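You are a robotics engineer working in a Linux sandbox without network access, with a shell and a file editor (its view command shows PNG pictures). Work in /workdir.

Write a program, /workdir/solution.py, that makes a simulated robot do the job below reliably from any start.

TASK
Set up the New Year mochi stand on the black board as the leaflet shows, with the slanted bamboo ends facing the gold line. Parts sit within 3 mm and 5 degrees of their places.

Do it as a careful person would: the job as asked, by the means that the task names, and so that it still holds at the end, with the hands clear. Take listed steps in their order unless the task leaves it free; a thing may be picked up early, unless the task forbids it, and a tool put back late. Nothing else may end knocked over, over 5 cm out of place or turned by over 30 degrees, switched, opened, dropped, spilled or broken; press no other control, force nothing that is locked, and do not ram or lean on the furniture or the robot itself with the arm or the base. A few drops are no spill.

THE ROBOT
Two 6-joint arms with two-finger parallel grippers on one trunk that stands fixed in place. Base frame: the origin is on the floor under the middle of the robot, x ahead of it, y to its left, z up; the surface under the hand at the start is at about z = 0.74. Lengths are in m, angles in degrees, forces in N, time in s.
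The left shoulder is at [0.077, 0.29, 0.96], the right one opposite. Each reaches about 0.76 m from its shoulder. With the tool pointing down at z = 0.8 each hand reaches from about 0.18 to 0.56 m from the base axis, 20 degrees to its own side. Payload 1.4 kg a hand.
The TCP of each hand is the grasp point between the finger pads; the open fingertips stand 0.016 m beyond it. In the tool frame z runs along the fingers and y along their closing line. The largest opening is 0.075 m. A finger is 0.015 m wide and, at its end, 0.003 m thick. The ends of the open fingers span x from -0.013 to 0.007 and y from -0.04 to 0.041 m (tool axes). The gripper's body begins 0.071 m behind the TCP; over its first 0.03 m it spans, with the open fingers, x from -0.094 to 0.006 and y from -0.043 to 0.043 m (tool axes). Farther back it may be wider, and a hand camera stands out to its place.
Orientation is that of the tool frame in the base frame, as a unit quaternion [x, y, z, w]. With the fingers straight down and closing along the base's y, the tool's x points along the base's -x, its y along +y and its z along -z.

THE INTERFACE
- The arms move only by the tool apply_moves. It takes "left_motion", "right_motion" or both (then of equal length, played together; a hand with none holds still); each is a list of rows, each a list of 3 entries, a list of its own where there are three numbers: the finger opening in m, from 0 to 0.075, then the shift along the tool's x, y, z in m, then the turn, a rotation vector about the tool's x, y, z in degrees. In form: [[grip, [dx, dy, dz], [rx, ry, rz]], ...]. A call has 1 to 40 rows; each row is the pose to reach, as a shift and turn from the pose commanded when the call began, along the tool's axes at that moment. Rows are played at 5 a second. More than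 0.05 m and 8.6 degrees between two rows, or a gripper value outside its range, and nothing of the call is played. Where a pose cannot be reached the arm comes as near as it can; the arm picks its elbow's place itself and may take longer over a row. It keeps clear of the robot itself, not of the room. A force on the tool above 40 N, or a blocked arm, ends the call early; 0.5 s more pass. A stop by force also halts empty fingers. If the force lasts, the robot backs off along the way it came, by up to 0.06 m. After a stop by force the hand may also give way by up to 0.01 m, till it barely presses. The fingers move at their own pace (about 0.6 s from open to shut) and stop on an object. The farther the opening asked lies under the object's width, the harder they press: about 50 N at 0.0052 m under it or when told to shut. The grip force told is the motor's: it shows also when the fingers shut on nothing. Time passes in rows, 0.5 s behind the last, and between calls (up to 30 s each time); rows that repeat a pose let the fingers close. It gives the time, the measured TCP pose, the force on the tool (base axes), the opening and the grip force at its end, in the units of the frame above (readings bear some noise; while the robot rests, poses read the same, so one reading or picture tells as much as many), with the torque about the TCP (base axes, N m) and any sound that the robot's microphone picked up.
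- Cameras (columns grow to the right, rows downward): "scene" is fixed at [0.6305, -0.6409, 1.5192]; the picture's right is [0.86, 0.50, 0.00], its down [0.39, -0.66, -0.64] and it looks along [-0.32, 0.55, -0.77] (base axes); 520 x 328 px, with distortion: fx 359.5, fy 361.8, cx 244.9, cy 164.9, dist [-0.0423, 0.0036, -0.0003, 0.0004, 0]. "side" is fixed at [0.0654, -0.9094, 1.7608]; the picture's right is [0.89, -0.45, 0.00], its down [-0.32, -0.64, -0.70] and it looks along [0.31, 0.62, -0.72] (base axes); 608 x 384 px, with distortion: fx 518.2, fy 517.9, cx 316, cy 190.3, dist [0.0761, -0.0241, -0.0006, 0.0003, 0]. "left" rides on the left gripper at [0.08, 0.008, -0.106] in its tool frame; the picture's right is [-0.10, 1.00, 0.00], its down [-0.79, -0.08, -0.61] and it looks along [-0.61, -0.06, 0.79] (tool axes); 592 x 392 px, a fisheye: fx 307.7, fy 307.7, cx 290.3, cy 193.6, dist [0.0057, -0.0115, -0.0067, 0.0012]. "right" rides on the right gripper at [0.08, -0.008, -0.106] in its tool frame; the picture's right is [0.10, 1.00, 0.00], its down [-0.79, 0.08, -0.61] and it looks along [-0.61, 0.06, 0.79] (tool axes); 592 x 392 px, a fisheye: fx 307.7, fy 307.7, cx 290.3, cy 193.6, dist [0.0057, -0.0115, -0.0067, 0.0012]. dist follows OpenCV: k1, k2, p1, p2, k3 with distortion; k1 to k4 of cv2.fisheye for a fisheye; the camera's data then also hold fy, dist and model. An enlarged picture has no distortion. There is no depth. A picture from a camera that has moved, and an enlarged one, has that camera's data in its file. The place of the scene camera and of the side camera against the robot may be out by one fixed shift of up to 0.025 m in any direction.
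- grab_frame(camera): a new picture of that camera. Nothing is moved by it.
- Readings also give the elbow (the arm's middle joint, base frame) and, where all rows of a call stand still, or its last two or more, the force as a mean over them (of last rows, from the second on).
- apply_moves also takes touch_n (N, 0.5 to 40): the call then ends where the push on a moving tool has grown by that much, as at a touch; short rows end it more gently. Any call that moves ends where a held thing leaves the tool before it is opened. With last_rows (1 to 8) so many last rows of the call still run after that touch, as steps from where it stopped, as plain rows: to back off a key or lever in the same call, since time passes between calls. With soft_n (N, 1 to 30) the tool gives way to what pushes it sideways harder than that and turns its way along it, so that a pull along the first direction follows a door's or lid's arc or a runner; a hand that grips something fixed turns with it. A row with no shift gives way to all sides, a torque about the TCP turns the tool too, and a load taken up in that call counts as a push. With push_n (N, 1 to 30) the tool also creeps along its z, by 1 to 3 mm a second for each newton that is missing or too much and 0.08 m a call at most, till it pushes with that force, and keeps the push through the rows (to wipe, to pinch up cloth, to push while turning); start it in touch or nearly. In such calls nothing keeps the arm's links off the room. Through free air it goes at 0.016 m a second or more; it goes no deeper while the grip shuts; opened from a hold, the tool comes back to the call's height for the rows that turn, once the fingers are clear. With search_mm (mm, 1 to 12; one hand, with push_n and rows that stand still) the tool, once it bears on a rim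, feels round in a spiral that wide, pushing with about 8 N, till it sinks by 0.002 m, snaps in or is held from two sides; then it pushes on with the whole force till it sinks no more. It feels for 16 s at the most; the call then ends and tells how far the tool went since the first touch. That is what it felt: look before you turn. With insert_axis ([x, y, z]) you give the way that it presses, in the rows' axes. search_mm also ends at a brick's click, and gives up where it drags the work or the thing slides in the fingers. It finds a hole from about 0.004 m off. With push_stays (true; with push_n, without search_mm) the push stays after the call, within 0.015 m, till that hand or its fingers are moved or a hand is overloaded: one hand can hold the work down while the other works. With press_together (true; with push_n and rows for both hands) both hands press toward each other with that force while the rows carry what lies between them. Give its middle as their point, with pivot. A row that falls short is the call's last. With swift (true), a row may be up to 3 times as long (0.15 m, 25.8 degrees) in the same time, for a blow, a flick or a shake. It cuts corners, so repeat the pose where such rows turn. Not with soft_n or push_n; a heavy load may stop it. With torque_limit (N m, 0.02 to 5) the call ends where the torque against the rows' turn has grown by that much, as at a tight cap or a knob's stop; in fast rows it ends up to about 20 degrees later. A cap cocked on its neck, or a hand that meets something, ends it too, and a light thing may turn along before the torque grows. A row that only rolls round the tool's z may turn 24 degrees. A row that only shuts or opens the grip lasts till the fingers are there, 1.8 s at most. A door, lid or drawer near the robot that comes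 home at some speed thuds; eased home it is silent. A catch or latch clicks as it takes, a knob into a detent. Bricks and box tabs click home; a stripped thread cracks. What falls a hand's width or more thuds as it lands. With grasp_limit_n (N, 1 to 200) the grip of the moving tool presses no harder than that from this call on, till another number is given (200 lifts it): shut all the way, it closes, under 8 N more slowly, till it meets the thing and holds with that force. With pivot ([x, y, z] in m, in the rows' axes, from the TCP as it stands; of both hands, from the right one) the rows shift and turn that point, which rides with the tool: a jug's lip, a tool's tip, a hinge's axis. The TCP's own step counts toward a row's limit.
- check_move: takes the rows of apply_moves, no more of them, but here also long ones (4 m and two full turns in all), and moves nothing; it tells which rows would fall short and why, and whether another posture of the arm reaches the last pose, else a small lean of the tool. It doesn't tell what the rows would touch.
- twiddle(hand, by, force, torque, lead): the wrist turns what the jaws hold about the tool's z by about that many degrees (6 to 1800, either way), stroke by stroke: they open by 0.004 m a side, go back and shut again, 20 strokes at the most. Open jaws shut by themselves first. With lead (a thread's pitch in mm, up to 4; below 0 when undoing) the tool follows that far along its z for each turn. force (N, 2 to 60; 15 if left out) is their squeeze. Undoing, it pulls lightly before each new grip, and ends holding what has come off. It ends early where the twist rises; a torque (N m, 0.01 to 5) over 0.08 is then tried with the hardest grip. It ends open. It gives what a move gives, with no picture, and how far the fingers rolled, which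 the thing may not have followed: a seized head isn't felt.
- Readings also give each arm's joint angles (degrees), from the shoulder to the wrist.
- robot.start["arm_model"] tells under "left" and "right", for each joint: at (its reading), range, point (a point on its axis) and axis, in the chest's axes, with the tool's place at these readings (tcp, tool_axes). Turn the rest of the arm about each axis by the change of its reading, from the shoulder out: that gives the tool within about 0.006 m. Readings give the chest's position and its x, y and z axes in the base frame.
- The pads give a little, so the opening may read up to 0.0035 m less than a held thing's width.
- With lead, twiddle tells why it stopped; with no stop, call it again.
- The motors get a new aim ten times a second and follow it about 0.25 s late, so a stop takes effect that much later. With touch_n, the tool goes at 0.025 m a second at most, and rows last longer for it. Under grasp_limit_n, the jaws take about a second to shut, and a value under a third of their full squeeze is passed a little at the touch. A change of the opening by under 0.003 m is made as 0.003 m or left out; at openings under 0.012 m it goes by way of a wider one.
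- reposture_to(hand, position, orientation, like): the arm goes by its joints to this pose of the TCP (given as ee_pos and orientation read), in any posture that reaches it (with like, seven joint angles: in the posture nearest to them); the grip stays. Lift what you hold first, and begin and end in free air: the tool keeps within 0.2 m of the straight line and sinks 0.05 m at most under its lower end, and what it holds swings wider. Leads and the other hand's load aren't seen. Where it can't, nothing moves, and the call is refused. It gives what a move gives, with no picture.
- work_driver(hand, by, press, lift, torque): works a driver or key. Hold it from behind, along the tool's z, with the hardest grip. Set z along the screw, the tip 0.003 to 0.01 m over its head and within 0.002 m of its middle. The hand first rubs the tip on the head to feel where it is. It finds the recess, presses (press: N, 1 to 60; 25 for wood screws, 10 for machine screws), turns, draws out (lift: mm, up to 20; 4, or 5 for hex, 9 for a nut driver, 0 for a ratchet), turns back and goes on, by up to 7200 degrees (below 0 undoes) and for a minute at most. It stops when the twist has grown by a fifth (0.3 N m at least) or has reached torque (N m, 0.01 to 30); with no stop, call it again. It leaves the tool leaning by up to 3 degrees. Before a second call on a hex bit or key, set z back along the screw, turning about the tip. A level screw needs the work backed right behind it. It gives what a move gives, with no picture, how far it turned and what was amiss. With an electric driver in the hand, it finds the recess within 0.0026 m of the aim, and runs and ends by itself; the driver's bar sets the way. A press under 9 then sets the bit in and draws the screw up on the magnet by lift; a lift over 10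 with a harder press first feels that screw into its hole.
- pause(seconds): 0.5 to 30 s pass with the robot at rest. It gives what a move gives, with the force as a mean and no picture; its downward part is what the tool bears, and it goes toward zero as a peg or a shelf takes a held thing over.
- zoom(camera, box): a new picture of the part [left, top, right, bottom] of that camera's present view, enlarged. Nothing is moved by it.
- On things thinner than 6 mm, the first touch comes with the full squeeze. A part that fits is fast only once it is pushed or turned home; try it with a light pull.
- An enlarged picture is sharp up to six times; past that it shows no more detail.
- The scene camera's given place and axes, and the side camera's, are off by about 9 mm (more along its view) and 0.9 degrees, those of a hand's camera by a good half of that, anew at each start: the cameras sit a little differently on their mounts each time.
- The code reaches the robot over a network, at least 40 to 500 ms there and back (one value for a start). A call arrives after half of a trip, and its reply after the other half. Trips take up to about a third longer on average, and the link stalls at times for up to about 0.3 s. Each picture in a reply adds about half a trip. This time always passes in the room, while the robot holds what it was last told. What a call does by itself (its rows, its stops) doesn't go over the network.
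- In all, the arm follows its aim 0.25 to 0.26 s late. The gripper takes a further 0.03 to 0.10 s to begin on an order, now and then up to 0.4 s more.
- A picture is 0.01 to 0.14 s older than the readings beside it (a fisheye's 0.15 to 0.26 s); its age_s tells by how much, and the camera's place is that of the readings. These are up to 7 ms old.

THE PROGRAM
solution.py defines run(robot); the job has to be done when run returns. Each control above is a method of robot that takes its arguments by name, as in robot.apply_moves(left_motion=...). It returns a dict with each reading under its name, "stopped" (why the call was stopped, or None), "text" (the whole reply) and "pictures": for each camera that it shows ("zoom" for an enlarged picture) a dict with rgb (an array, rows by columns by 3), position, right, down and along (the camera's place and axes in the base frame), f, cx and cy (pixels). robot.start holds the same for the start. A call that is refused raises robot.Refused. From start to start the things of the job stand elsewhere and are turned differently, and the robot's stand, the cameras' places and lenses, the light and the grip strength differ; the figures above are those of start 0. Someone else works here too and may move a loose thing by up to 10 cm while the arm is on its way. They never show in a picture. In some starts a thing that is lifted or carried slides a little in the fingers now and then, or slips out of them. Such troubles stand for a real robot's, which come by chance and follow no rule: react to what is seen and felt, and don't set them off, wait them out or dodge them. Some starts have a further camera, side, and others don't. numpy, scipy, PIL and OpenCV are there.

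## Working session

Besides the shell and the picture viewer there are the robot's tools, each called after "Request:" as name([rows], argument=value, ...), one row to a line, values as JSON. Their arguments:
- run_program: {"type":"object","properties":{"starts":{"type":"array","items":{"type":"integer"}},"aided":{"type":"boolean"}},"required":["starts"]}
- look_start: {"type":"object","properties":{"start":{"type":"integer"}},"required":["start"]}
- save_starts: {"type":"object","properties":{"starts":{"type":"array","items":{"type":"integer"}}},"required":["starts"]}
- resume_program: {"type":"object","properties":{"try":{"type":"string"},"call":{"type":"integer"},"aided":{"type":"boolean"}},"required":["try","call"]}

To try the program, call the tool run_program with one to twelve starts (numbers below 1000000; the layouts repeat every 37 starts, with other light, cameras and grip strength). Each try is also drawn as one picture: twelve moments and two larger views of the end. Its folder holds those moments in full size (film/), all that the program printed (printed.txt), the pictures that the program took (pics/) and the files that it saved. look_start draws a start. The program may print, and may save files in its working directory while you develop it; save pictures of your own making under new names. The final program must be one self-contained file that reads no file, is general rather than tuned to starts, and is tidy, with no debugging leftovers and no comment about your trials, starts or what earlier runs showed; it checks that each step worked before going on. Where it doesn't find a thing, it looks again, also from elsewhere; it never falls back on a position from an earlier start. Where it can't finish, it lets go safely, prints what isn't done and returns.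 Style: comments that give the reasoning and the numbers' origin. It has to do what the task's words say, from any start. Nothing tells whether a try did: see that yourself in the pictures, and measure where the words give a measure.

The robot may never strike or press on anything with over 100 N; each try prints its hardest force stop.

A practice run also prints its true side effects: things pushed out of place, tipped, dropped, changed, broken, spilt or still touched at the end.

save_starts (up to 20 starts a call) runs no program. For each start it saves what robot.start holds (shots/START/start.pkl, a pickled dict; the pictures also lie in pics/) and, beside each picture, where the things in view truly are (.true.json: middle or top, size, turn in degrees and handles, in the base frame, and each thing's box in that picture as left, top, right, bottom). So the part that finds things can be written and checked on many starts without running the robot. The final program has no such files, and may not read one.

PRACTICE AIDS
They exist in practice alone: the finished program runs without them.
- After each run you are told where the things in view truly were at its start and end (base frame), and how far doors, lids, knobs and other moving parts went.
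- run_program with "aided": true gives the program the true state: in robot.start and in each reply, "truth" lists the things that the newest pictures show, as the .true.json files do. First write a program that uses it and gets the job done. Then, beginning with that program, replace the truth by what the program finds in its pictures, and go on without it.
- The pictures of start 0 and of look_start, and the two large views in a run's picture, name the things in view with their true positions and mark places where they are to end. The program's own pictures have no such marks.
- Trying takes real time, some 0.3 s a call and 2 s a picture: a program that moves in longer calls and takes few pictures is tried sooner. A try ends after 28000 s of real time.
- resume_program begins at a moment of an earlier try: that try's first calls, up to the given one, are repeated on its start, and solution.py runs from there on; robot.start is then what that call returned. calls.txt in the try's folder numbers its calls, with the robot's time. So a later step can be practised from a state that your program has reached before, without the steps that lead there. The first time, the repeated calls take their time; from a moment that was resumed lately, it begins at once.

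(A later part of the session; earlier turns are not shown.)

```bash
cd /workdir && wc src/*.py && cat src/90_job.py
```

```text
   183    947   7020 src/10_geometry.py
    75    567   4017 src/20_kinematics.py
   220   1495  11904 src/30_arm.py
   262   1906  13756 src/40_vision.py
   280   2340  15764 src/50_shapes.py
    44    265   2354 src/60_calibration.py
   358   2650  20956 src/70_planning.py
   165   1236   9825 src/80_eyes.py
   516   3130  26335 src/90_job.py
  2103  14536 111931 total


# ---------------------------------------------------------------- the job

# Poses of the tool as (ahead, outward, height, heading inward, lean), well above all that stands on the table.
PARK = 0.22, 0.52, 0.99, -50, 0
TOURS = ([(0.30, 0.44, 0.99, -10, 5), (0.36, 0.38, 1.0, 0, 27), (0.36, 0.12, 1.0, 15, 27), (0.31, 0.16, 0.99, 10, 5)],
         [(0.26, 0.30, 0.98, 25, -5), (0.38, 0.24, 1.02, -30, 25), (0.38, 0.42, 1.02, 35, 25), (0.27, 0.05, 0.98, -15, 0)])
LET_GO = 3 * MM  # over its place, for a part that needs no pushing in: the arm's corrections must not drag it


def lookout(arm, ahead, outward, height, heading, lean):
    R = turn(2, arm.kin.sign * heading * DEG) @ turn(1, -lean * DEG) @ FINGERS_DOWN
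    return pose(R, (ahead, -arm.kin.sign * outward, height))


def tolerances(x, y, z, degrees):
    return np.array([x * MM, y * MM, z * MM] + [degrees * DEG] * 3)


class Job:
    def __init__(self, robot):
        self.arms = [Arm(robot, side) for side in ("left", "right")]
        self.scene = Scene(self.arms)
        self.eyes = Eyes(robot, self.scene)
        self.troubles = Trouble, robot.Refused
        self.setbacks = 0  # since a part was last taken up

    # Getting about

    def move(self, arm, motion, *arguments):
        """Runs a motion. A soft load that settles in the grip is taken for a lost one; if it is still there, the motion goes on."""
        for _ in range(3):
            stopped = motion(*arguments)
            self.scene.carry_loads()
            if stopped and "left the tool" in stopped:
                arm.await_fingers()
            for hand in self.arms:
                if hand.load and not hand.feels_load():
                    raise Lost(hand.load, "has slipped out of the fingers")
                if hand.load and abs(hand.width - hand.closed_to) > 5 * MM:
                    self.find_load(hand)
                    raise Trouble(f"the {hand.load.name} has slid far in the fingers")
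            if not stopped:
                return
            if "left the tool" not in stopped:
                break
        raise Trouble(f"the {arm.side} arm: {stopped}")

    def go(self, arm, *tools):
        """Goes to the first of these poses to which there is a clear way."""
        def travel():
            way = next(filter(None, (self.scene.way(arm, arm.joints_for(T)) for T in tools)), None)
            return arm.travel(*way) if way else "no clear way"

        if arm.astray:
            arm.reposture(arm.tool())
        arm.drift = np.eye(4)
        self.move(arm, travel)

    def go_to_look(self, arm, *tools):
        arm.grip = arm.grip if arm.load else OPEN
        self.go(arm, *tools)

    def go_to_best(self, arm, viewpoints):
        self.go_to_look(arm, *(T for _, T in sorted(viewpoints, key=lambda viewpoint: viewpoint[0])[:10]))

    def park(self, arm):
        if np.linalg.norm(offset(arm.tool(), lookout(arm, *PARK))[:3]) > 0.03:
            self.go(arm, lookout(arm, *PARK))

    # Looking round

    def tour(self, poses):
        views = []
        for arm in self.arms:
            self.park(arm.other)
            for where in poses:
                self.go_to_look(arm, lookout(arm, *where))
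                views.append(self.eyes.whole(arm))
        return views

    def survey(self):
        """Looks over the table for all that isn't known; if something stays hidden, from other places too."""
        scene, views = self.scene, []
        for poses in TOURS:
            views += self.tour(poses)
            if scene.board.pose is None and not self.eyes.calibrate(views):
                continue
            if scene.leaflet.pose is None:
                self.eyes.find_leaflet(views, poses is TOURS[-1])
            # The plainest colours first: what is known can't be taken for something else.
            for part in sorted(scene.parts, key=lambda part: part.patch.colour is IS_DARK):
                found = part.pose is None and self.eyes.find(part, views)
                if found:
                    self.note(part, found.pose)
            if all(thing.pose is not None for thing in (scene.leaflet, *scene.parts)):
                return
        for thing in scene.board, scene.due():
            if thing.pose is None:
                self.setbacks += 2
                raise Trouble(f"the {thing.name} is nowhere to be seen")

    def note(self, part, T):
        if part is self.scene.fan and T[2, 0] > 0.9:  # its faces look alike, so the upper one is taken for its front
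            T = T @ standing(0, 0, 0, np.pi)
        part.pose, part.lost, hand = T, False, self.scene.hand_with(part)
        if hand:
            hand.hold = inv(hand.tool()) @ T
        elif part is self.scene.fan and lean_of(T) < 15 * DEG and not self.scene.on_board(part):
            self.scene.holder.pose = standing(*T[:2, 3], TABLE_Z, yaw_of(T))

    def find_again(self, part):
        """Looks from above, with one hand and then the other, round the place where a lost part was last."""
        last = apply(part.pose, part.middle)
        part.pose = None
        for arm in sorted(self.arms, key=lambda arm: arm.kin.sign * last[1]):
            self.park(arm.other)
            places = self.scene.viewpoints(arm, np.array([[*last[:2], BOARD_Z]]), 0.36)
            places = [(cost + lean_of(-T), T) for cost, T in places if T[2, 3] > 0.95]
            if places:
                self.go_to_best(arm, places)
                view = self.eyes.whole(arm)
                found = self.eyes.find(part, [view], last)
                if found and sureness(found) > GOOD:
                    part.pose, seen = found.pose, None
                    if part.name == "orange":  # only enlarged does its leaf tell which way up it is
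                        seen = self.eyes.measure(part, [view], spread(2, 2, 7, 10), part.tumbled(found.pose))
                    return self.note(part, found.pose if seen is None else seen)

    def watch(self, arm, part):
        """Brings a free hand's camera before a part, and before the face of the fan, whose own hand sees it edge-on."""
        points = apply(part.pose, part.points[::len(part.points) // 24 + 1])
        facing = 3 * part.pose[:3, 0] * (part is self.scene.fan)
        self.go_to_best(arm, [(cost - abs(unit(points.mean(0) - (T @ arm.seat())[:3, 3]) @ facing), T)
                              for distance in (0.23, 0.3) for cost, T in self.scene.viewpoints(arm, points, distance, [part])])

    def look(self, arms, part, spread, guesses=None, needs_board=False):
        """Measures a part from where these hands are; over the board, against the board. None if it doesn't show."""
        views = [self.eyes.whole(arm) for arm in arms]
        if self.scene.on_board(part):
            views = [view for view in views if self.eyes.see_board(view)] or ([] if needs_board else views)
        return self.eyes.measure(part, views, spread, guesses and guesses(part.pose)) if views else None

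    def see_load(self, arm, watchers):
        """Measures how a hand holds its load, which may have slid down by some 16 mm and tipped between the pads.
        Tells whether it was seen."""
        part, tool, known = arm.load, arm.tool(), arm.hold
        if part.sink:
            # A posy's stalks are in the hand's shadow and the fan is flat between the pads, so these keep their heading.
            likely = spread(2, 3, 3, 0.7 if part.turns == 1 else 3)
        else:
            pads = pose(np.c_[np.cross(tool[:3, 1], UP), tool[:3, 1], UP], apply(tool, FINGERTIPS * 2 / 3))
            arm.hold = arm.first_hold
            likely = spread_about(tool @ arm.hold, pads, (1.2, 0.5, 2.5), (4, 3, 3 if part.turns == 1 else 1))
        if part.soft:
            narrowing = (arm.width + 2 * MM) / np.ptp(part.box[:, 0])  # the pads give by 2 mm
            part.shape = squashed(part.free_shape, inv(arm.hold)[:3, 1], narrowing)
        seen = self.look(watchers, part, likely, lambda T: [shifted(T, -drop * MM * UP) for drop in (0, 8, 16)],
                         needs_board=arm in watchers)
        if seen is not None and not part.sink and watchers == [arm]:
            # A round outline tells its direction well but not its distance; that follows from its sliding only downward.
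            middle, expected = apply(seen, part.middle), apply(arm.tool() @ arm.first_hold, part.middle)
            sight = middle - (arm.tool() @ arm.seat())[:3, 3]
            seen = shifted(seen, sight * ((expected - middle)[:2] @ sight[:2]) / (sight[:2] @ sight[:2]))
        self.note(part, arm.tool() @ known if seen is None else seen)
        return seen is not None

    def find_load(self, arm):
        """Measures a load that the fingers have caught by a thinner piece, as a posy by its stalks, turning it."""
        part = arm.load
        guesses = [shifted(part.pose, -drop * MM * UP) @ standing(0, 0, 0, yaw * DEG)
                   for drop in (30, 15, 45, 60) for yaw in (0, -25, 25)]
        seen = self.look([arm], part, spread(3, 5, 4, 15), lambda _: guesses)
        self.note(part, guesses[0] if seen is None else seen)
        arm.closed_to, arm.first_hold = arm.width, arm.hold

    # Taking

    def close_in(self, part, move, trusting=False):
        """Brings an open hand round a part, with a look before and after. Tells whether the part was as expected."""
        arm, planned, is_fan = move.arm, part.pose, part is self.scene.fan
        arm.grip = opening_for(move.width)
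        self.go(arm, stand_off(part, part.pose, part.pose @ move.grip))
        # From afar, the heading of a posy or of the orange is easily mistaken; edge-on, the fan's can't be bettered.
        yaws = range(0, 360, 30) if part.turns == 1 and not is_fan else [0]
        lean = 0.7 if lean_of(planned) < 4 * DEG else 5
        seen = self.look([arm], part, spread(3, 2, lean, 1.5 if is_fan else 10),
                         lambda T: [T @ standing(0, 0, 0, yaw * DEG) for yaw in yaws])
        if seen is not None:
            self.note(part, seen)
        elif self.scene.hand_with(part):  # seen a moment ago; edge-on, it may not stand out
            trusting = True
        else:
            raise Lost(part, "isn't where it was")
        if not near(part.pose, planned, 8, 8):
            return False
        self.move(arm, arm.approach, part.pose @ move.grip)
        seen = self.look([arm], part, spread(1.5, 1.5, 0.7, 1))
        if seen is not None and near(seen, part.pose, 5, 8):
            self.note(part, seen)
        elif not trusting:
            self.back_off(arm, part)
            return False
        return True

    def back_off(self, arm, part):
        self.move(arm, arm.line, stand_off(part, part.pose, arm.tool()), 0.05)

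    def close_softly(self, arm, width, squeeze):
        """A mochi gives by 2 mm for each newton, and the fingers go on in steps of 3 mm whenever they feel well under their
        limit. So they close in one call, which lasts till they rest, and then get the lowest limit, which keeps them there."""
        for attempt in range(3):
            arm.set_grip(width + 5 * MM, grasp_limit_n=squeeze)
            if attempt:  # they have stalled early, with their tips rubbing on what is below
                self.move(arm, arm.line, shifted(arm.tool(), 1.5 * MM * UP), 0.004)
            arm.set_grip(0, 10)
            if arm.width < width - 2.5 * MM:
                break
        arm.set_grip(0, 1, grasp_limit_n=1)

    def grasp(self, part, move):
        arm = move.arm
        arm.settle(part.pose @ move.grip, FINGERTIPS, tolerances(2.5, 2.5, 1.7, 4), 2)
        if part.soft:
            self.close_softly(arm, move.width, part.squeeze)
        else:
            arm.set_grip(0, 10 if part.squeeze < 8 else 3, grasp_limit_n=part.squeeze)  # under 8 N they close slowly
        if not (arm.feels_load() and 0.7 * move.width - 2 * MM < arm.width < move.width + 4 * MM):
            width = arm.width
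            arm.set_grip(opening_for(move.width))
            self.back_off(arm, part)
            raise Trouble(f"the fingers closed to {width / MM:.0f} mm on the {part.name}")
        # The fingers centre the part between them, and lay the fan flat.
        hold = inv(arm.tool()) @ part.pose
        if part is self.scene.fan:
            hold = pose(rotm(np.cross((hold @ move.grip)[:3, 1], (0, 1, 0)))) @ hold
        arm.hold = arm.first_hold = shifted(hold, (0, -(hold @ move.grip)[1, 3], 0))
        arm.load, arm.span, arm.closed_to = part, move.width, arm.width
        part.done, part.miss, self.setbacks = False, np.inf, 0

    def take(self, part, direct):
        """Lifts a part; returns the move planned for it."""
        for attempt in range(5):
            move = self.scene.plan(part, direct)
            arm = move.arm
            self.park(arm.other)
            try:
                if self.close_in(part, move, trusting=attempt >= 2):  # from the grip, the hand may hide too much of it
                    self.grasp(part, move)
                    self.move(arm, arm.line, shifted(arm.tool(), (0.045 if part is self.scene.fan else 0.03) * UP), 0.04)
                    return move
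            except self.troubles:
                part.doubt(arm, move.grip)
                raise
        raise Lost(part, "is seen somewhere else each time")

    # Putting

    def deliver(self, part, move, direct):
        """Carries a held part to the move's goal and leaves it there. One that has slid may need a new plan."""
        for _ in range(5):
            arm = move.arm
            self.park(arm.other)
            self.go(arm, *self.stagings(move))
            watchers = [arm]
            if part is self.scene.fan or not self.see_load(arm, watchers):
                self.watch(arm.other, part)
                watchers = [arm.other] if move.taker else [arm, arm.other]
                if not self.see_load(arm, watchers) and (move.sink or move.taker):
                    if part is self.scene.parts[0]:  # while the board is bare, it may have been moved
                        self.scene.board.pose = None
                    raise Trouble(f"the {part.name} or its place doesn't show as it should")
            if not near(inv(arm.hold), move.grip, 7, 6):
                move = self.scene.plan(part, direct)
            elif move.taker:
                self.hand_over(part, move)
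                move = self.scene.plan(part)
            else:
                self.put(part, move, watchers)
                return self.check(part, watchers)
        raise Trouble(f"the {part.name} doesn't get to its place")

    def stagings(self, move):
        """Poses of the tool for the end of a carry, the best first. The fan's slot is only 12 mm from the dish,
        too near for a fast arm, so the fan stops farther back or, if that is too far for the arm, higher up."""
        arm, hover = move.arm, 0 if move.taker else move.sink + HOVER
        shifts = [(0.012, 0, hover), (0, 0, hover + 0.07)] if arm.load is self.scene.fan and move.sink else []
        tools = [shifted(move.goal, shift) @ inv(arm.hold) for shift in shifts + [(0, 0, hover)]]
        tools = [T for T in tools if arm.room(arm.joints_for(T)) > 0]
        return sorted(tools, key=lambda T: -min(arm.room(arm.joints_for(T)), 14 * DEG))

    def hand_over(self, part, move):
        if not any(self.close_in(part, move.taker, trusting) for trusting in (False, True)):
            raise Trouble(f"the other hand doesn't get to the {part.name}")
        self.grasp(part, move.taker)
        self.release(move.arm)

    def put(self, part, move, watchers):
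        """Lowers a held part onto or into the move's goal, and lets go once it is there."""
        arm, sink, board = move.arm, move.sink, self.scene.board
        place = inv(board.pose) @ move.goal
        across = 0.7 if sink or self.scene.on_board(part) else 5
        tolerance = tolerances(across, across, 3 if sink else 1.7, 2)

        def goal(height):
            return shifted(board.pose @ place, height * UP)

        def tool(height):
            return goal(height) @ inv(arm.hold)

        def miss(height):
            return offset(arm.tool() @ arm.hold, goal(height))

        for leeway in 2, 2, 3, 5:
            for _ in range(2):
                if not near(arm.tool(), tool(sink + HOVER), 5, 4):
                    self.move(arm, arm.line, tool(sink + HOVER), 0.03)
                    self.see_load(arm, watchers)
            if sink:
                self.move(arm, arm.approach, tool(sink + 6 * MM))
                deep = sink > 12 * MM
                if miss(sink)[2] > MM and not deep:  # the fan's foot is so far from the wrist that corrections only add scatter
                    arm.settle(tool(max(miss(0)[2], sink + 3 * MM)), arm.hold[:3, 3], tolerance, 4)
                # A deep place is entered in two stages, so that a foot that has missed it is never pressed down hard.
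                for height, depth, enough in [(sink - 8 * MM, 0, sink - 5.5 * MM)] * deep + [(0, 4 * MM, 1.6 * MM)]:
                    self.move(arm, arm.press, tool(height), depth)
                    for _ in range(2):
                        if miss(0)[2] > enough:
                            self.move(arm, arm.stir, tool(miss(0)[2]))
                    if miss(0)[2] > enough:
                        break
                self.see_load(arm, watchers)
                # The ledges in the mouths hold a part 4 mm up or more.
                arrived = miss(0)[2] < 2.6 * MM and np.linalg.norm(miss(0)[:2]) < 6 * MM
            else:
                self.move(arm, arm.approach, tool(LET_GO + MM))
                if miss(LET_GO)[2] > 8 * MM and not self.scene.on_board(part):  # it hangs lower than thought, and has landed
                    return self.release(arm, shifted(part.pose, -miss(0)[2] * UP))
                arm.settle(tool(LET_GO), arm.hold[:3, 3], tolerance, 4)
                arrived = np.all(np.abs(miss(LET_GO)) < leeway * tolerance)
            if arrived:
                return self.release(arm, goal(0))
        self.move(arm, arm.line, tool(sink + HOVER), 0.03)
        raise Trouble(f"the {part.name} won't go into its place")

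    def release(self, arm, T=None):
        part, arm.load = arm.load, None
        part.pose, part.shape = part.pose if T is None else T, part.free_shape
        if part.sink:
            arm.relax()
        arm.set_grip(opening_for(arm.span), grasp_limit_n=50)
        self.back_off(arm, part)

    def steady_fan(self):
        """The slot lets the fan lean forward or back by 3 degrees, which takes its middle 4 mm off; within a degree of
        upright it stands on its foot. A finger pushes it there in short steps, with a look before each."""
        fan, move = self.scene.fan, self.scene.steadying()
        arm, side = move.arm, np.sign(fan.pose[2, 0])
        self.park(arm.other)
        reached = self.close_in(fan, move, trusting=True)
        self.watch(arm.other, fan)
        if reached:
            arm.set_grip(move.width + 7 * MM)
            for _ in range(6):
                lean = side * fan.pose[2, 0]
                if lean < 0.5 * DEG:
                    break
                step = side * min(lean, 1.3 * DEG) * move.grip[2, 3] * fan.pose[:3, 0]
                self.move(arm, arm.line, shifted(arm.tool(), step), 0.005)
                seen = self.look(self.arms, fan, spread(1, 1, 1.5, 1), needs_board=True)
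                if seen is None:
                    break
                self.note(fan, seen)
            arm.set_grip(opening_for(move.width))
            aside = offset(fan.pose @ move.grip, arm.tool())[:3] @ fan.pose[:3, 0]
            self.move(arm, arm.line, shifted(arm.tool(), aside * fan.pose[:3, 0]), 0.01)  # so that no finger rubs on the leaf
            self.back_off(arm, fan)
        self.check(fan, self.arms)

    # Checking

    def check(self, part, watchers):
        """Measures a part that has been let go."""
        seen = self.look(watchers, part, spread(2, 1.5, 1.5, 3), needs_board=True)
        if seen is None:
            self.watch(watchers[0], part)
            seen = self.look(watchers[:1], part, spread(3, 1.5, 3, 5), needs_board=True)
        if seen is None:
            raise Lost(part, "isn't where it was let go")
        self.note(part, seen)
        if self.scene.on_board(part) and part is self.scene.due():
            part.tries, part.miss = part.tries + 1, self.scene.misplacement(part, seen)
            part.done = part.miss < part.allowance()

    def inspect(self):
        """A last look at the stand from both sides, and a closer one at what seems amiss. Tells whether all is in place."""
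        scene = self.scene
        points = np.array([apply(part.pose, part.middle) for part in scene.parts])
        for arm in self.arms:
            self.park(arm)
        for arm in self.arms:
            self.go_to_best(arm, [(cost - 2 * lean_of(-T), T) for cost, T in scene.viewpoints(arm, points, 0.28, scene.parts)
                                  if arm.kin.sign * (scene.board.pose - T @ arm.seat())[1, 3] > 0.12])
        views = [self.eyes.whole(arm) for arm in self.arms]
        for view in views:
            self.eyes.see_board(view)
        sightings = [self.eyes.measure(part, views, spread(2, 1.5, 1.5, 3)) for part in scene.parts]
        for part, seen in zip(scene.parts, sightings):
            if not self.stays(part, seen) and (seen is None or part is not scene.fan):  # the fan's lean shows best from the sides
                arm = self.arms[int(part.pose[1, 3] < 0)]
                self.park(arm.other)
                self.watch(arm, part)
                seen = self.look([arm], part, spread(3, 1.5, 1.5, 5))
            if not self.stays(part, seen):
                if seen is None:
                    raise Lost(part, "is no longer in its place")
                self.note(part, seen)
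                part.done, part.miss = False, scene.misplacement(part, seen)
        return scene.due() is None

    def stays(self, part, seen):
        """Whether a placed part is still in its place. Little shows of one that carries others; they speak for it."""
        covered = self.scene.topmost(part) is not part
        if seen is None:
            return covered
        margin = 1.5 if covered else 0.85 if part is self.scene.fan else 1  # a leaning fan creeps on
        return self.scene.misplacement(part, seen) < max(margin, part.allowance())

    # The whole job

    def advance(self):
        """One step toward the finished stand. Tells whether it is finished."""
        scene, due = self.scene, self.scene.due()
        held = next((arm.load for arm in self.arms if arm.load), None)
        lost = next((part for part in scene.parts if part.lost and part.pose is not None), None)
        if scene.board.pose is None:
            self.survey()
        elif held:
            direct = held is due and self.setbacks < 2
            self.deliver(held, scene.plan(held, direct), direct)
        elif lost:
            self.find_again(lost)
        elif due is None:
            return self.inspect()
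        elif due.pose is None:
            self.survey()
        else:
            try:
                self.tend(due)
            except NoGrip:
                if due.miss >= 3:
                    raise
                due.done, due.tries = True, 9  # it is in its place or close to it, and no hand can better that
        return False

    def tend(self, due):
        """Brings the part that is due toward its place, or first moves what is on it or in the way."""
        scene, part = self.scene, self.scene.topmost(due)
        if due is scene.fan and scene.tipped_in_slot() and due.tries % 4:  # every fourth time it is put in anew
            return self.steady_fan()
        try:
            move = self.take(part, part is due)
        except NoGrip:
            part = scene.hindrance(part)
            move = self.take(part, False)
        self.deliver(part, move, part is due)

    def recover(self, trouble):
        """Takes note of what a trouble tells, and draws the hands away from the table."""
        self.setbacks += 1
        if isinstance(trouble, Lost) and not self.scene.hand_with(trouble.part):
            trouble.part.lost, trouble.part.done, trouble.part.miss = True, False, np.inf
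        for arm in self.arms:
            if arm.load and not arm.feels_load():
                arm.load.lost, arm.load.shape, arm.load = True, arm.load.free_shape, None
            T = shifted(arm.tool(), 0.03 * (UP if arm.load else unit(UP - arm.tool()[:3, 2])))
            if arm.tool()[2, 3] < 0.9 and arm.room(arm.joints_for(T)) > 0:
                arm.line(T, 0.04)

    def set_down(self, arm):
        """Leaves a part that can't be placed where it is safe or, if it can't get there, on whatever is under it."""
        part = arm.load
        with contextlib.suppress(*self.troubles):
            move = self.scene.way_out(part)
            self.go(arm, *self.stagings(move))
            self.put(part, move, [arm])
        if arm.load:
            heights = np.arange(0, 0.3, 2 * MM)
            gaps = distances(apply(part.pose, part.points) - heights[:, None, None] * UP, 0, self.scene.bodies([part]))
            arm.line(shifted(arm.tool(), -heights[np.argmax(gaps.min(1) < 0)] * UP), 0.02)
            self.release(arm)

    def work(self):
        """Does the job, or as much of it as it can, and clears the hands. Returns what isn't done."""
        finished, reason = False, "too many tries"
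        for _ in range(60):
            try:
                finished = self.advance()
            except self.troubles as trouble:
                reason = str(trouble)
                with contextlib.suppress(*self.troubles):
                    self.recover(trouble)
            if finished or self.setbacks > 5:
                break
        for arm in sorted(self.arms, key=lambda arm: arm.load is not None):
            with contextlib.suppress(*self.troubles):
                if arm.load:
                    self.set_down(arm)
                self.park(arm)
        left = [part.name for part in self.scene.parts if not part.done or part.miss >= 1]
        return [f"not in its place: {', '.join(left)}"] * bool(left) + [f"not finished: {reason}"] * (not finished)


def run(robot):
    print("; ".join(Job(robot).work()) or "The mochi stand is set up.")
```

```bash
cd /workdir && cat src/30_arm.py && cat exp/x8.py && cat exp/hook.py
```

```text
# The arm's errors, with what is known of them beforehand (mean, spread). They were identified by
# watching the board from many postures. The offsets and the camera's seat change at every start.
OFFSET, GIVE, BACKLASH, SEAT, STAND = (slice(n, n + 6) for n in range(0, 30, 6))
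ERROR_MEAN = np.r_[np.zeros(6),
                   np.array([0, -0.04, -0.015, -0.19, -0.3, -0.12]) * DEG,   # per N m on the joint
                   np.array([-0.19, -0.05, 0, 0, -0.07, -0.06]) * DEG,
                   np.zeros(6),
                   np.array([0, 0, 0, 0, -1.0 * DEG, 0])]
ERROR_SPREAD = np.r_[np.array([0.5, 0.6, 0.6, 2.5, 2.5, 2.5]) * DEG,
                     np.array([0.02, 0.02, 0.02, 0.1, 0.1, 0.1]) * DEG,
                     np.full(6, 0.07 * DEG),
                     [5 * MM] * 3, [0.5 * DEG] * 3,
                     [2 * MM] * 3, [0.3 * DEG] * 3]
STIFFNESS = np.array([80.0, 80, 80, 10, 10, 10])  # N m per radian of lag, from the force readings
OPEN = 0.075


def camera_seat(sign):
    """The hand camera in the tool frame, as the task gives it; columns: right, down, along."""
    axes = np.array([[0.0978 * sign, -0.7867, -0.6096], [0.9952, 0.0775 * sign, 0.0596 * sign], [0, -0.6125, 0.7905]])
    return pose(Rotation.from_matrix(axes).as_matrix(), (0.08, -0.008 * sign, -0.106))


class Arm:
    """Moves one arm in true joint angles, making up for its friction and for the errors of its readings."""

    def __init__(self, robot, side):
        self.robot, self.side, self.other = robot, side, None
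        self.kin = Kinematics(robot.start, side)
        self.errors = ERROR_MEAN.copy()
        self.drift = np.eye(4)  # what the calibration leaves over in the present posture, as a look at the board tells
        self.grip = OPEN
        self.load, self.span, self.closed_to = None, None, None  # a held part, its width in the grip, and the reading of that
        self.hold, self.first_hold = None, None  # its pose in the tool frame, now and as it was taken
        self.read(robot.start)
        self.aim, self.way, self.astray = self.q.copy(), np.zeros(6), True

    def read(self, reply):
        side = self.side
        self.reported = pose(Rotation.from_quat(reply[side + "_orientation"]).as_matrix(), reply[side + "_ee_pos"])
        self.width = reply[side + "_gripper_width"]
        # Joint readings are rounded to 0.1 degrees; the tool's place, read to 0.1 mm, refines them.
        q = np.array(reply[side + "_joint angles"])[JOINTS] * DEG
        weight = 1 / np.array([1e-4] * 3 + [6e-4] * 3)
        J = np.vstack([self.kin.jacobian(q, self.reported[:3, 3]) * weight[:, None], np.eye(6) / 5e-4])
        miss = np.r_[offset(self.reported, self.kin.forward(q)) * weight, np.zeros(6)]
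        self.q = q + np.linalg.lstsq(J, miss, rcond=None)[0]

    # The error model. Errors may be a stack, for the calibration's derivatives.

    def slack(self, q, lag, errors):
        """True minus read joint angles: the gears give, and take up their play, with the torque they carry."""
        torque = STIFFNESS * lag - self.kin.weight_torque(q)
        return (errors[..., OFFSET] + errors[..., GIVE] * torque
                + errors[..., BACKLASH] * np.tanh(torque / (0.002 * STIFFNESS)))

    def stand(self, errors):
        return nudged(pose(p=self.kin.base), errors[..., STAND]) @ pose(p=-self.kin.base)

    def seat(self, errors=None):
        return nudged(camera_seat(self.kin.sign), (self.errors if errors is None else errors)[..., SEAT])

    def joints(self):
        return self.q + self.slack(self.q, self.aim - self.q, self.errors)

    def tool(self, joints=None):
        return self.drift @ self.stand(self.errors) @ self.kin.forward(self.joints() if joints is None else joints)

    def joints_for(self, T):
        return self.kin.inverse(inv(self.drift @ self.stand(self.errors)) @ T)

    def room(self, joints):
        return self.kin.room(joints - self.errors[OFFSET])

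    def lag(self, q, way):
        """How far a joint that turns this way comes to rest behind its aim; measured, about 0.25 degrees scatter."""
        load = np.abs(self.kin.weight_torque(q))
        band = np.array([0.48, 0.4, 0.9, 0.55, 0.52, 0.8]) + np.array([0, 0.12, 0, 0.5, 2.6, 0]) * load
        return (np.array([0, -0.32, -0.1, -0.2, 0, 0]) + way * band) * DEG

    def aim_for(self, joints, way):
        lag = self.lag(joints, way)
        return joints - self.slack(joints, lag, self.errors) + lag

    # Motion

    def reposture(self, T):
        """A move to an absolute pose, after which the aim is known again."""
        self.aim = self.aim_for(self.joints_for(T), 0)
        T = self.kin.forward(self.aim)
        self.read(self.robot.reposture_to(hand=self.side, position=T[:3, 3].tolist(),
                                          orientation=Rotation.from_matrix(T[:3, :3]).as_quat().tolist(),
                                          like=np.insert(self.aim / DEG, 2, 0).tolist()))
        self.way, self.astray = np.zeros(6), False

    def play(self, aims, **options):
        """Sends joint aims as rows, split to keep within a row's limits. Returns why it was stopped, if it was."""
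        rows = [self.aim]
        for aim in aims:
            step = offset(self.kin.forward(aim), self.kin.forward(rows[-1]))
            parts = int(max(np.linalg.norm(step[:3]) / 0.046, np.linalg.norm(step[3:]) / (8 * DEG))) + 1
            rows += list(np.linspace(rows[-1], aim, parts + 1)[1:])
        for first in range(1, len(rows), 40):
            steps = inv(self.kin.forward(self.aim)) @ self.kin.forward(np.array(rows[first:first + 40]))
            motion = [[float(self.grip), T[:3, 3].tolist(), (rotv(T[:3, :3]) / DEG).tolist()] for T in steps]
            reply = self.robot.apply_moves(**{self.side + "_motion": motion}, **options)
            self.aim = rows[first:first + 40][-1]
            stopped = reply["stopped"] or ("short by" in reply["text"] and "a row fell short")
            for arm in self, self.other:
                arm.read(reply)
                if stopped:  # that resets the commands of both arms
                    arm.aim, arm.way, arm.astray = arm.q.copy(), np.zeros(6), "now the measured one" not in stopped
            if stopped:
                return stopped
        return None

    def follow(self, path, rest=0):
        """Runs through true joint angles, each aim led by the lag; a joint with nothing to do is left alone."""
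        if self.room(np.asarray(path)).min() < -3 * DEG:
            raise Trouble("the way leads out of the arm's reach")
        at, aim, aims = self.joints(), self.aim, []
        start, way = at, self.way
        surplus = aim - self.aim_for(at, way)  # the friction here beyond the model; it fades within a few degrees
        for goal in path:
            turns = np.abs(goal - at) > 0.04 * DEG
            surplus = np.where(turns & (np.sign(goal - at) != way), 0, surplus)
            way, at = np.where(turns, np.sign(goal - at), way), np.where(turns, goal, at)
            aim = np.where(turns, self.aim_for(goal, way) + surplus * np.exp(-np.abs(at - start) / (3 * DEG)), aim)
            aims.append(np.clip(aim, self.kin.low + 0.1 * DEG, self.kin.high - 0.1 * DEG))
        self.way = way
        return self.play(aims + aims[-1:] * rest)

    def travel(self, corners, speed, rest=3):
        """Goes through joint angles, from the first, easing in and out."""
        gone = np.r_[0, np.cumsum(np.abs(np.diff(corners, axis=0) * (1, 1, 1, 0.7, 0.7, 0.7)).max(1))]
        along = gone[-1] * eased(int(gone[-1] / speed * 5) + 2)
        return self.follow(np.array([np.interp(along, gone, angles) for angles in np.transpose(corners)]).T, rest)

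    def straight(self, A, B, speed):
        """Joint angles along the straight way from A to B, five a second. A stretched arm turns its joints
        far for a short way; a joint's turn counts as the arc of a 0.2 m lever."""
        step = offset(B, A)
        length = max(np.linalg.norm(step[:3]), 0.2 * np.abs(self.joints_for(B) - self.joints_for(A)).max())
        return self.joints_for(nudged(A, eased(int(length / speed * 5) + 2)[:, None] * step))

    def line(self, T, speed):
        return self.follow(self.straight(self.tool(), T, speed), rest=2)

    def bearing(self, joints, depth):
        """The lead of the joints that presses the load's foot straight down, as hard as an aim that much lower.
        With an aim that is merely lower the soft wrist gives way, and a long part skids off by two thirds of the depth."""
        rise = self.kin.jacobian(joints, (self.kin.forward(joints) @ self.hold)[:3, 3])[2]
        return -depth * rise / STIFFNESS / np.sum(rise ** 2 / STIFFNESS)

    def press(self, T, depth):
        path = self.straight(self.tool(), T, 0.01)
        return self.follow(np.vstack([path, path[-1] + self.bearing(path[-1], depth) * eased(2)[:, None]]), rest=2)

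    def stir(self, T):
        """Bears down with a newton or two in shrinking circles round T: a part that has caught on its mouth finds the way in."""
        left = np.linspace(1, 0, 21)[:, None]
        path = self.joints_for(shifted(T, 3 * MM * np.sqrt(left) * turn(2, 5 * np.pi * left[:, 0])[:, 0]))
        return self.follow(path + self.bearing(path[-1], 8 * MM), rest=2)

    def nudge(self, goal, point, tolerance):
        """One small correction of the tool, judged at a point of it. Every joint that moves adds its scatter,
        twice as much if it has to reverse, so the set of joints that promises the least error is taken."""
        at, tool = self.joints(), self.tool()
        miss = offset(goal @ pose(p=point), tool @ pose(p=point)) / tolerance
        J = self.kin.jacobian(at, apply(self.kin.forward(at), point)) / tolerance[:, None]
        best, least = None, np.inf
        for chosen in itertools.product((0, 1), repeat=6):
            if any(chosen):
                step = np.linalg.lstsq(J * chosen, miss, rcond=None)[0]
                scatter = chosen * np.where(np.sign(step) == self.way, 0.12, 0.24) * DEG * (1, 1.5, 1.5, 1, 1, 1)
                cost = np.sum((miss - J @ step) ** 2) + np.sum((J * scatter) ** 2)
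                if cost < least:
                    best, least = step, cost
        return self.follow([at + best], rest=3)

    def settle(self, goal, point, tolerance, tries=6):
        """Corrects until the point is within the tolerances (three shifts, three turns) of its goal."""
        for _ in range(tries):
            if np.all(np.abs(offset(goal @ pose(p=point), self.tool() @ pose(p=point))) < tolerance):
                break
            self.nudge(goal, point, tolerance)

    def approach(self, T):
        """A straight move whose last 25 mm are slow: that lands within a millimetre, where a fast one overshoots by two."""
        start = self.tool()
        slow = nudged(T, offset(start, T) * min(1, 0.025 / np.linalg.norm(start[:3, 3] - T[:3, 3])))
        return self.follow(np.vstack([self.straight(start, slow, 0.06), self.straight(slow, T, 0.012)]), rest=2)

    def feels_load(self):
        """Empty fingers shut all the way; the thinnest part reads 2 mm."""
        return self.width > 1.2 * MM

    def relax(self):
        """Stops pressing, so that the hand doesn't start forward and drag its load as the fingers open."""
        self.way = np.zeros(6)
        return self.play([self.aim_for(self.joints(), self.way)] * 3)

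    def set_grip(self, opening, rows=2, **options):
        self.grip = opening
        return self.play([self.aim] * rows, **options)

    def await_fingers(self):
        """Under a low limit the fingers close slowly."""
        for _ in range(5):
            before = self.width
            self.play([self.aim] * 2)
            if abs(self.width - before) < 0.5 * MM:
                break


def eased(rows):
    share = np.linspace(0, 1, rows + 1)[1:]
    return (share + share ** 2 * (3 - 2 * share)) / 2

def _work(job):
    sc=job.scene; job.survey(); sc.due=lambda:sc.fan; fan=sc.fan; rng=np.random.default_rng(int(sc.board.pose[1,3]*1e4)%1000); S=dict(k=0,c=int(rng.integers(2)))
    put0,rel0=job.put,job.release
    def put(*a): S['a']=a; return put0(*a)
    def release(arm,T=None):
        if T is None or not sc.on_board(fan): return rel0(arm,T)
        S['k']+=1
        if S['k']%2:
            _log('  AGAIN'); job.move(arm,arm.line,shifted(arm.tool(),0.055*UP),0.03); job.see_load(arm,S['a'][2]); return put0(*S['a'])
        S['c']+=1; r=Arm.relax
        if S['c']%2: Arm.relax=lambda s:None
        _log('  RELEASE',['relax','plain'][S['c']%2],arm.side,'%.0f'%(lean_of(-arm.tool())/DEG),'%.0f'%(arm.span/MM))
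        try: rel0(arm,T)
        finally: Arm.relax=r
    job.put,job.release=put,release
    for i in range(7):
        try:
            held=sc.hand_with(fan)
            if fan.lost and fan.pose is not None and not held: job.find_again(fan)
            if fan.pose is None: break
            if i and not held:
                fan.doubts=rng.uniform(0,1.2,fan.doubts.shape)+1.0*(lean_of(-fan.grips)<45*DEG)+rng.uniform(0,1,(2,1))
            job.deliver(fan,sc.plan(fan,True) if held else job.take(fan,True),True)
        except job.troubles as t:
            with contextlib.suppress(*job.troubles): job.recover(t)
    return ['experiment']
Job.work=_work
_wrap(Job,'note',after=lambda r,s,p,T:p is s.scene.fan and s.scene.in_slot(T) and _log('  LEAN %.1f %.1f'%(-T[2,0]/DEG,T[2,1]/DEG),[(t['tilt'],np.round((np.array(t['centre'])[:2]-_L['B'][:2,3])/MM-(66,0)).tolist()) for t in _L['r'].truth or [] if t['name']=='paper fan' and 'B' in _L]))


import pickle, time, traceback
_L={'f':None,'r':None,'views':[], 'job':None}
def _log(*a):
    _L['f'].write(' '.join(str(x) for x in a)+'\n'); _L['f'].flush()
def _v6(d): return '[%s | %s]'%(' '.join('%.1f'%(x/MM) for x in d[:3]),' '.join('%.1f'%(x/DEG) for x in d[3:]))
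class _Logged:
    def __init__(s,robot): s.r=robot; s.start=robot.start; s.Refused=robot.Refused; s.n=0; s.t=0; s.truth=None; s.f=open('calls_text.txt','w')
    def __getattr__(s,name):
        def call(**kw):
            s.n+=1; r=getattr(s.r,name)(**kw); s.t=r.get('time_s',s.t); s.last=r
            if r.get('pictures') and name=='grab_frame': s.truth=r.get('truth')
            s.f.write(f'--- {s.n} {name} '+' '.join(f'{k}={len(v)} rows, last {np.round(np.r_[v[-1][0],v[-1][1],v[-1][2]],4).tolist()}' if k.endswith('motion') else f'{k}={v}' for k,v in kw.items())+'\n'+r['text']+'\n'); s.f.flush()
            if r.get('stopped'): _log('   !! stopped',s.n,r['stopped'])
            for l in r['text'].split('\n'):
                if 'sound' in l.lower() or 'hear' in l.lower() or 'short by' in l: _log('   !!',s.n,l[:200])
            return r
        return call
_TN={'pedestal':('wooden pedestal',0),'dish':('offering dish',0),'large mochi':('large round mochi',0),'small mochi':('small round mochi',0),'orange':('little orange',90),'fan':('paper fan',90),'posy':('bamboo posy',90)}
def _truth(part,T):
    """estimate minus truth, both relative to the board"""
    tr=_L['r'].truth; sc=_L['job'].scene
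    if not tr or part.name not in _TN: return ''
    for t in tr:
        if t['name']=='lacquer board': _L['B']=standing(t['centre'][0]-.006,t['centre'][1],.762,(t['yaw']+90)*DEG)
    c=[t for t in tr if t['name']==_TN[part.name][0]]
    if not c or 'B' not in _L: return ''
    E=_L['B']@inv(sc.board.pose)@T; mid=apply(E,np.array([0,0,part.box[:,2].max()/2]))
    t=min(c,key=lambda t:np.linalg.norm(np.array(t['centre'])-mid))
    return 'est-truth %.1f %.1f z%.1f yaw %.1f lean %.1f/%s'%(*((mid-t['centre'])[:2]/MM),(E[2,3]-t['foot_top_z'][0])/MM,wrap(yaw_of(E)-(t['yaw']+_TN[part.name][1])*DEG,2*np.pi/part.turns)/DEG if part.turns<5 else 0,lean_of(E)/DEG,t.get('tilt'))
def _wrap(cls,name,before=None,after=None):
    if not hasattr(cls,name): return
    old=getattr(cls,name)
    def new(self,*a,**k):
        if before: before(self,*a,**k)
        r=old(self,*a,**k)
        if after: after(r,self,*a,**k)
        return r
    setattr(cls,name,new)
def _at(): return '@%d t%.0f'%(_L['r'].n,_L['r'].t)
_fit0=fit
def fit(views,shape,T,spread,*a):
    f=_fit0(views,shape,T,spread,*a); _L['fit']=f; _L['guess']=T; return f
def _keep(view):
    sc=_L['job'].scene
    _L['views'].append(dict(n=_L['r'].n,side=view.arm.side,pic={k:v for k,v in list(_L['r'].last['pictures'].values())[0].items()},q=view.q,lag=view.lag,opening=view.opening,camera=view.camera,tool=view.tool(),errors=view.arm.errors.copy(),drift=view.arm.drift,
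        poses=[t.pose for t in (sc.board,sc.leaflet,sc.holder,*sc.parts)],other=(view.arm.other.q,view.arm.other.aim,view.arm.other.width,view.arm.other.errors.copy()),truth=_L['r'].truth,hold=view.arm.hold if view.arm.load else None))
_wrap(Eyes,'whole',after=lambda r,s,*a,**k:_keep(r)); _wrap(Eyes,'close_up',after=lambda r,s,*a,**k:_keep(r))
_wrap(Eyes,'calibrate',after=lambda r,s,v:_log('calibrated',r,[len(x) for x in s.calibration.records.values()],len(s.calibration.tips),_at()))
_wrap(Eyes,'find',after=lambda r,s,p,v,*a,**k:_log('  find',p.name,len(v),'none' if r is None else 'q%.2f n%d (%.3f %.3f %.0f) %s'%(r.quality,r.count,*r.pose[:2,3],yaw_of(r.pose)/DEG,_truth(p,r.pose))))
_wrap(Eyes,'see_board',after=lambda r,s,v:_log('  board',r,'q%.2f n%d'%(_L['fit'].quality,_L['fit'].count),'seen',_v6(offset(_L['fit'].pose,_L['guess'])),'drift',_v6(offset(v.arm.drift@s.scene.board.pose,s.scene.board.pose))))
_wrap(Eyes,'measure',after=lambda r,s,p,*a,**k:_log('  measure',p.name,_at(),'q%.2f n%d'%(_L['fit'].quality,_L['fit'].count),'NONE' if r is None else _v6(offset(r,p.pose))+' '+_truth(p,r)))
def _plan(m,s,p,*a,**k):
    d=lambda T:'%d/%d'%(lean_of(-T)/DEG,m.arm.room(m.arm.joints_for(T))/DEG)
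    _log('PLAN',p.name,_at(),m.arm.side,'cost %.1f'%m.cost,d(p.pose@m.grip),'held' if s.hand_with(p) else '','>',d(m.goal@m.grip),'goal',np.round((inv(s.board.pose)@m.goal)[:3,3]/MM).tolist(),'handover' if m.taker else '')
_wrap(Scene,'plan',after=_plan)
_wrap(Arm,'approach',after=lambda r,s,T,*a,**k:_log('  approach',_at(),_v6(offset(s.tool(),T))))
_wrap(Arm,'nudge',after=lambda r,s,g,p,t:_log('  nudge',_v6(offset(s.tool()@pose(p=p),g@pose(p=p)))))
_wrap(Arm,'set_grip',after=lambda r,s,o,*a,**k:_log('  grip',_at(),'%.1f -> %.1f mm %.1f N'%(o/MM,s.width/MM,s.squeeze)))
_wrap(Scene,'misplacement',after=lambda r,s,p,*a:_log('  MISPLACED',p.name,'%.2f'%r))
_wrap(Arm,'feels_load',after=lambda r,s:r or _log('  feels',r,'%.1f mm %.1f N'%(s.width/MM,s.squeeze)))
_wrap(Job,'watch',after=lambda r,s,a,p:_log('  watch',_at(),a.side,'face %.2f'%abs(unit(apply(p.pose,p.middle)-(a.tool()@a.seat())[:3,3])@p.pose[:3,0])))
_wrap(Job,'release',before=lambda s,a,T=None:T is not None and _log('  SEATED',_v6(offset(a.tool()@a.hold,T))))
_wrap(Job,'steady_fan',before=lambda s:_log('NOTE steady'))
_L['moves']=[]
def _f0(s,path,*a,**k): _L['m']=dict(n=_L['r'].n,side=s.side,q0=s.q.copy(),at0=s.joints(),aim0=s.aim.copy(),way0=s.way.copy(),path=np.array(path),errors=s.errors.copy(),by=traceback.extract_stack(limit=3)[0].name,load=s.load and s.load.name)
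def _f1(r,s,path,*a,**k): _L['moves'].append(dict(_L['m'],q1=s.q.copy(),at1=s.joints(),aim1=s.aim.copy(),way1=s.way.copy(),stopped=r))
_wrap(Arm,'follow',_f0,_f1)
_wrap(Job,'__init__',after=lambda r,s,robot:_L.update(job=s))
_T0=Trouble.__init__
def _T(self,*a): _log('TROUBLE',_at(),*a); _T0(self,*a)
Trouble.__init__=_T
_run0=run
def run(robot):
    _L['f']=open('log.txt','w'); _L['r']=_Logged(robot)
    try: _run0(_L['r'])
    except Exception: _log(traceback.format_exc()); print('EXC',traceback.format_exc().split('\n')[-2][-70:])
    _log('END',_at(),'cpu %.0f'%time.process_time())
    pickle.dump((_L['views'],{k:v for k,v in robot.start.items() if k!='pictures'}),open('views.pkl','wb')); pickle.dump(_L['moves'],open('moves.pkl','wb'))
def _snap():
    j=_L['job']; sc=j.scene
    S=dict(n=_L['r'].n,arms=[{k:(sc.parts.index(v) if k=='load' and v is not None else v) for k,v in a.__dict__.items() if k not in('robot','kin','other')} for a in j.arms],
           things=[{k:v for k,v in t.__dict__.items() if k in('pose','lost','done','tries','doubts')} for t in (sc.board,sc.leaflet,sc.holder,*sc.parts)])
    _L.setdefault('snaps',[]).append(pickle.loads(pickle.dumps(S))); pickle.dump(_L['snaps'],open('snaps.pkl','wb'))
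_wrap(Scene,'plan',before=lambda *a,**k:_snap()); _wrap(Job,'watch',before=lambda *a,**k:_snap())
_T1=Trouble.__init__
def _T2(self,*a): _snap(); _T1(self,*a)
Trouble.__init__=_T2
def _foot(s):
    sc=_L['job'].scene; return _v6(min((offset(s.tool()@s.hold,T) for T in sc.board.pose@s.load.places),key=lambda d:np.linalg.norm(d*(1,1,1,.1,.1,.1))))
_wrap(Arm,'stir',after=lambda r,s,T:_log('  stir',_at(),_foot(s)))
_wrap(Arm,'press',before=lambda s,T,d:d==0 and _log('  over',_foot(s)),after=lambda r,s,T,d:_log('  press',_at(),_foot(s)))
_wrap(Arm,'read',after=lambda r,s,reply:setattr(s,'squeeze',reply[s.side+'_grasp_force']))
_wrap(Job,'inspect',before=lambda s:_log('INSPECT',_at()))
def _peek(r,s,o,*a,**k):
    sc=_L['job'].scene
    if sc.fan.pose is not None and sc.due() is sc.fan and sc.on_board(sc.fan) and o>0:
        t=[t for t in _L['r'].grab_frame(camera=s.other.side).get('truth') or [] if t['name']=='paper fan']
        _log('  PEEK fan tilt',t and (t[0]['tilt'],t[0]['centre']))
_wrap(Arm,'await_fingers',after=lambda r,s:_log('  await',_at(),'%.1f mm %.1f N'%(s.width/MM,s.squeeze)))
```

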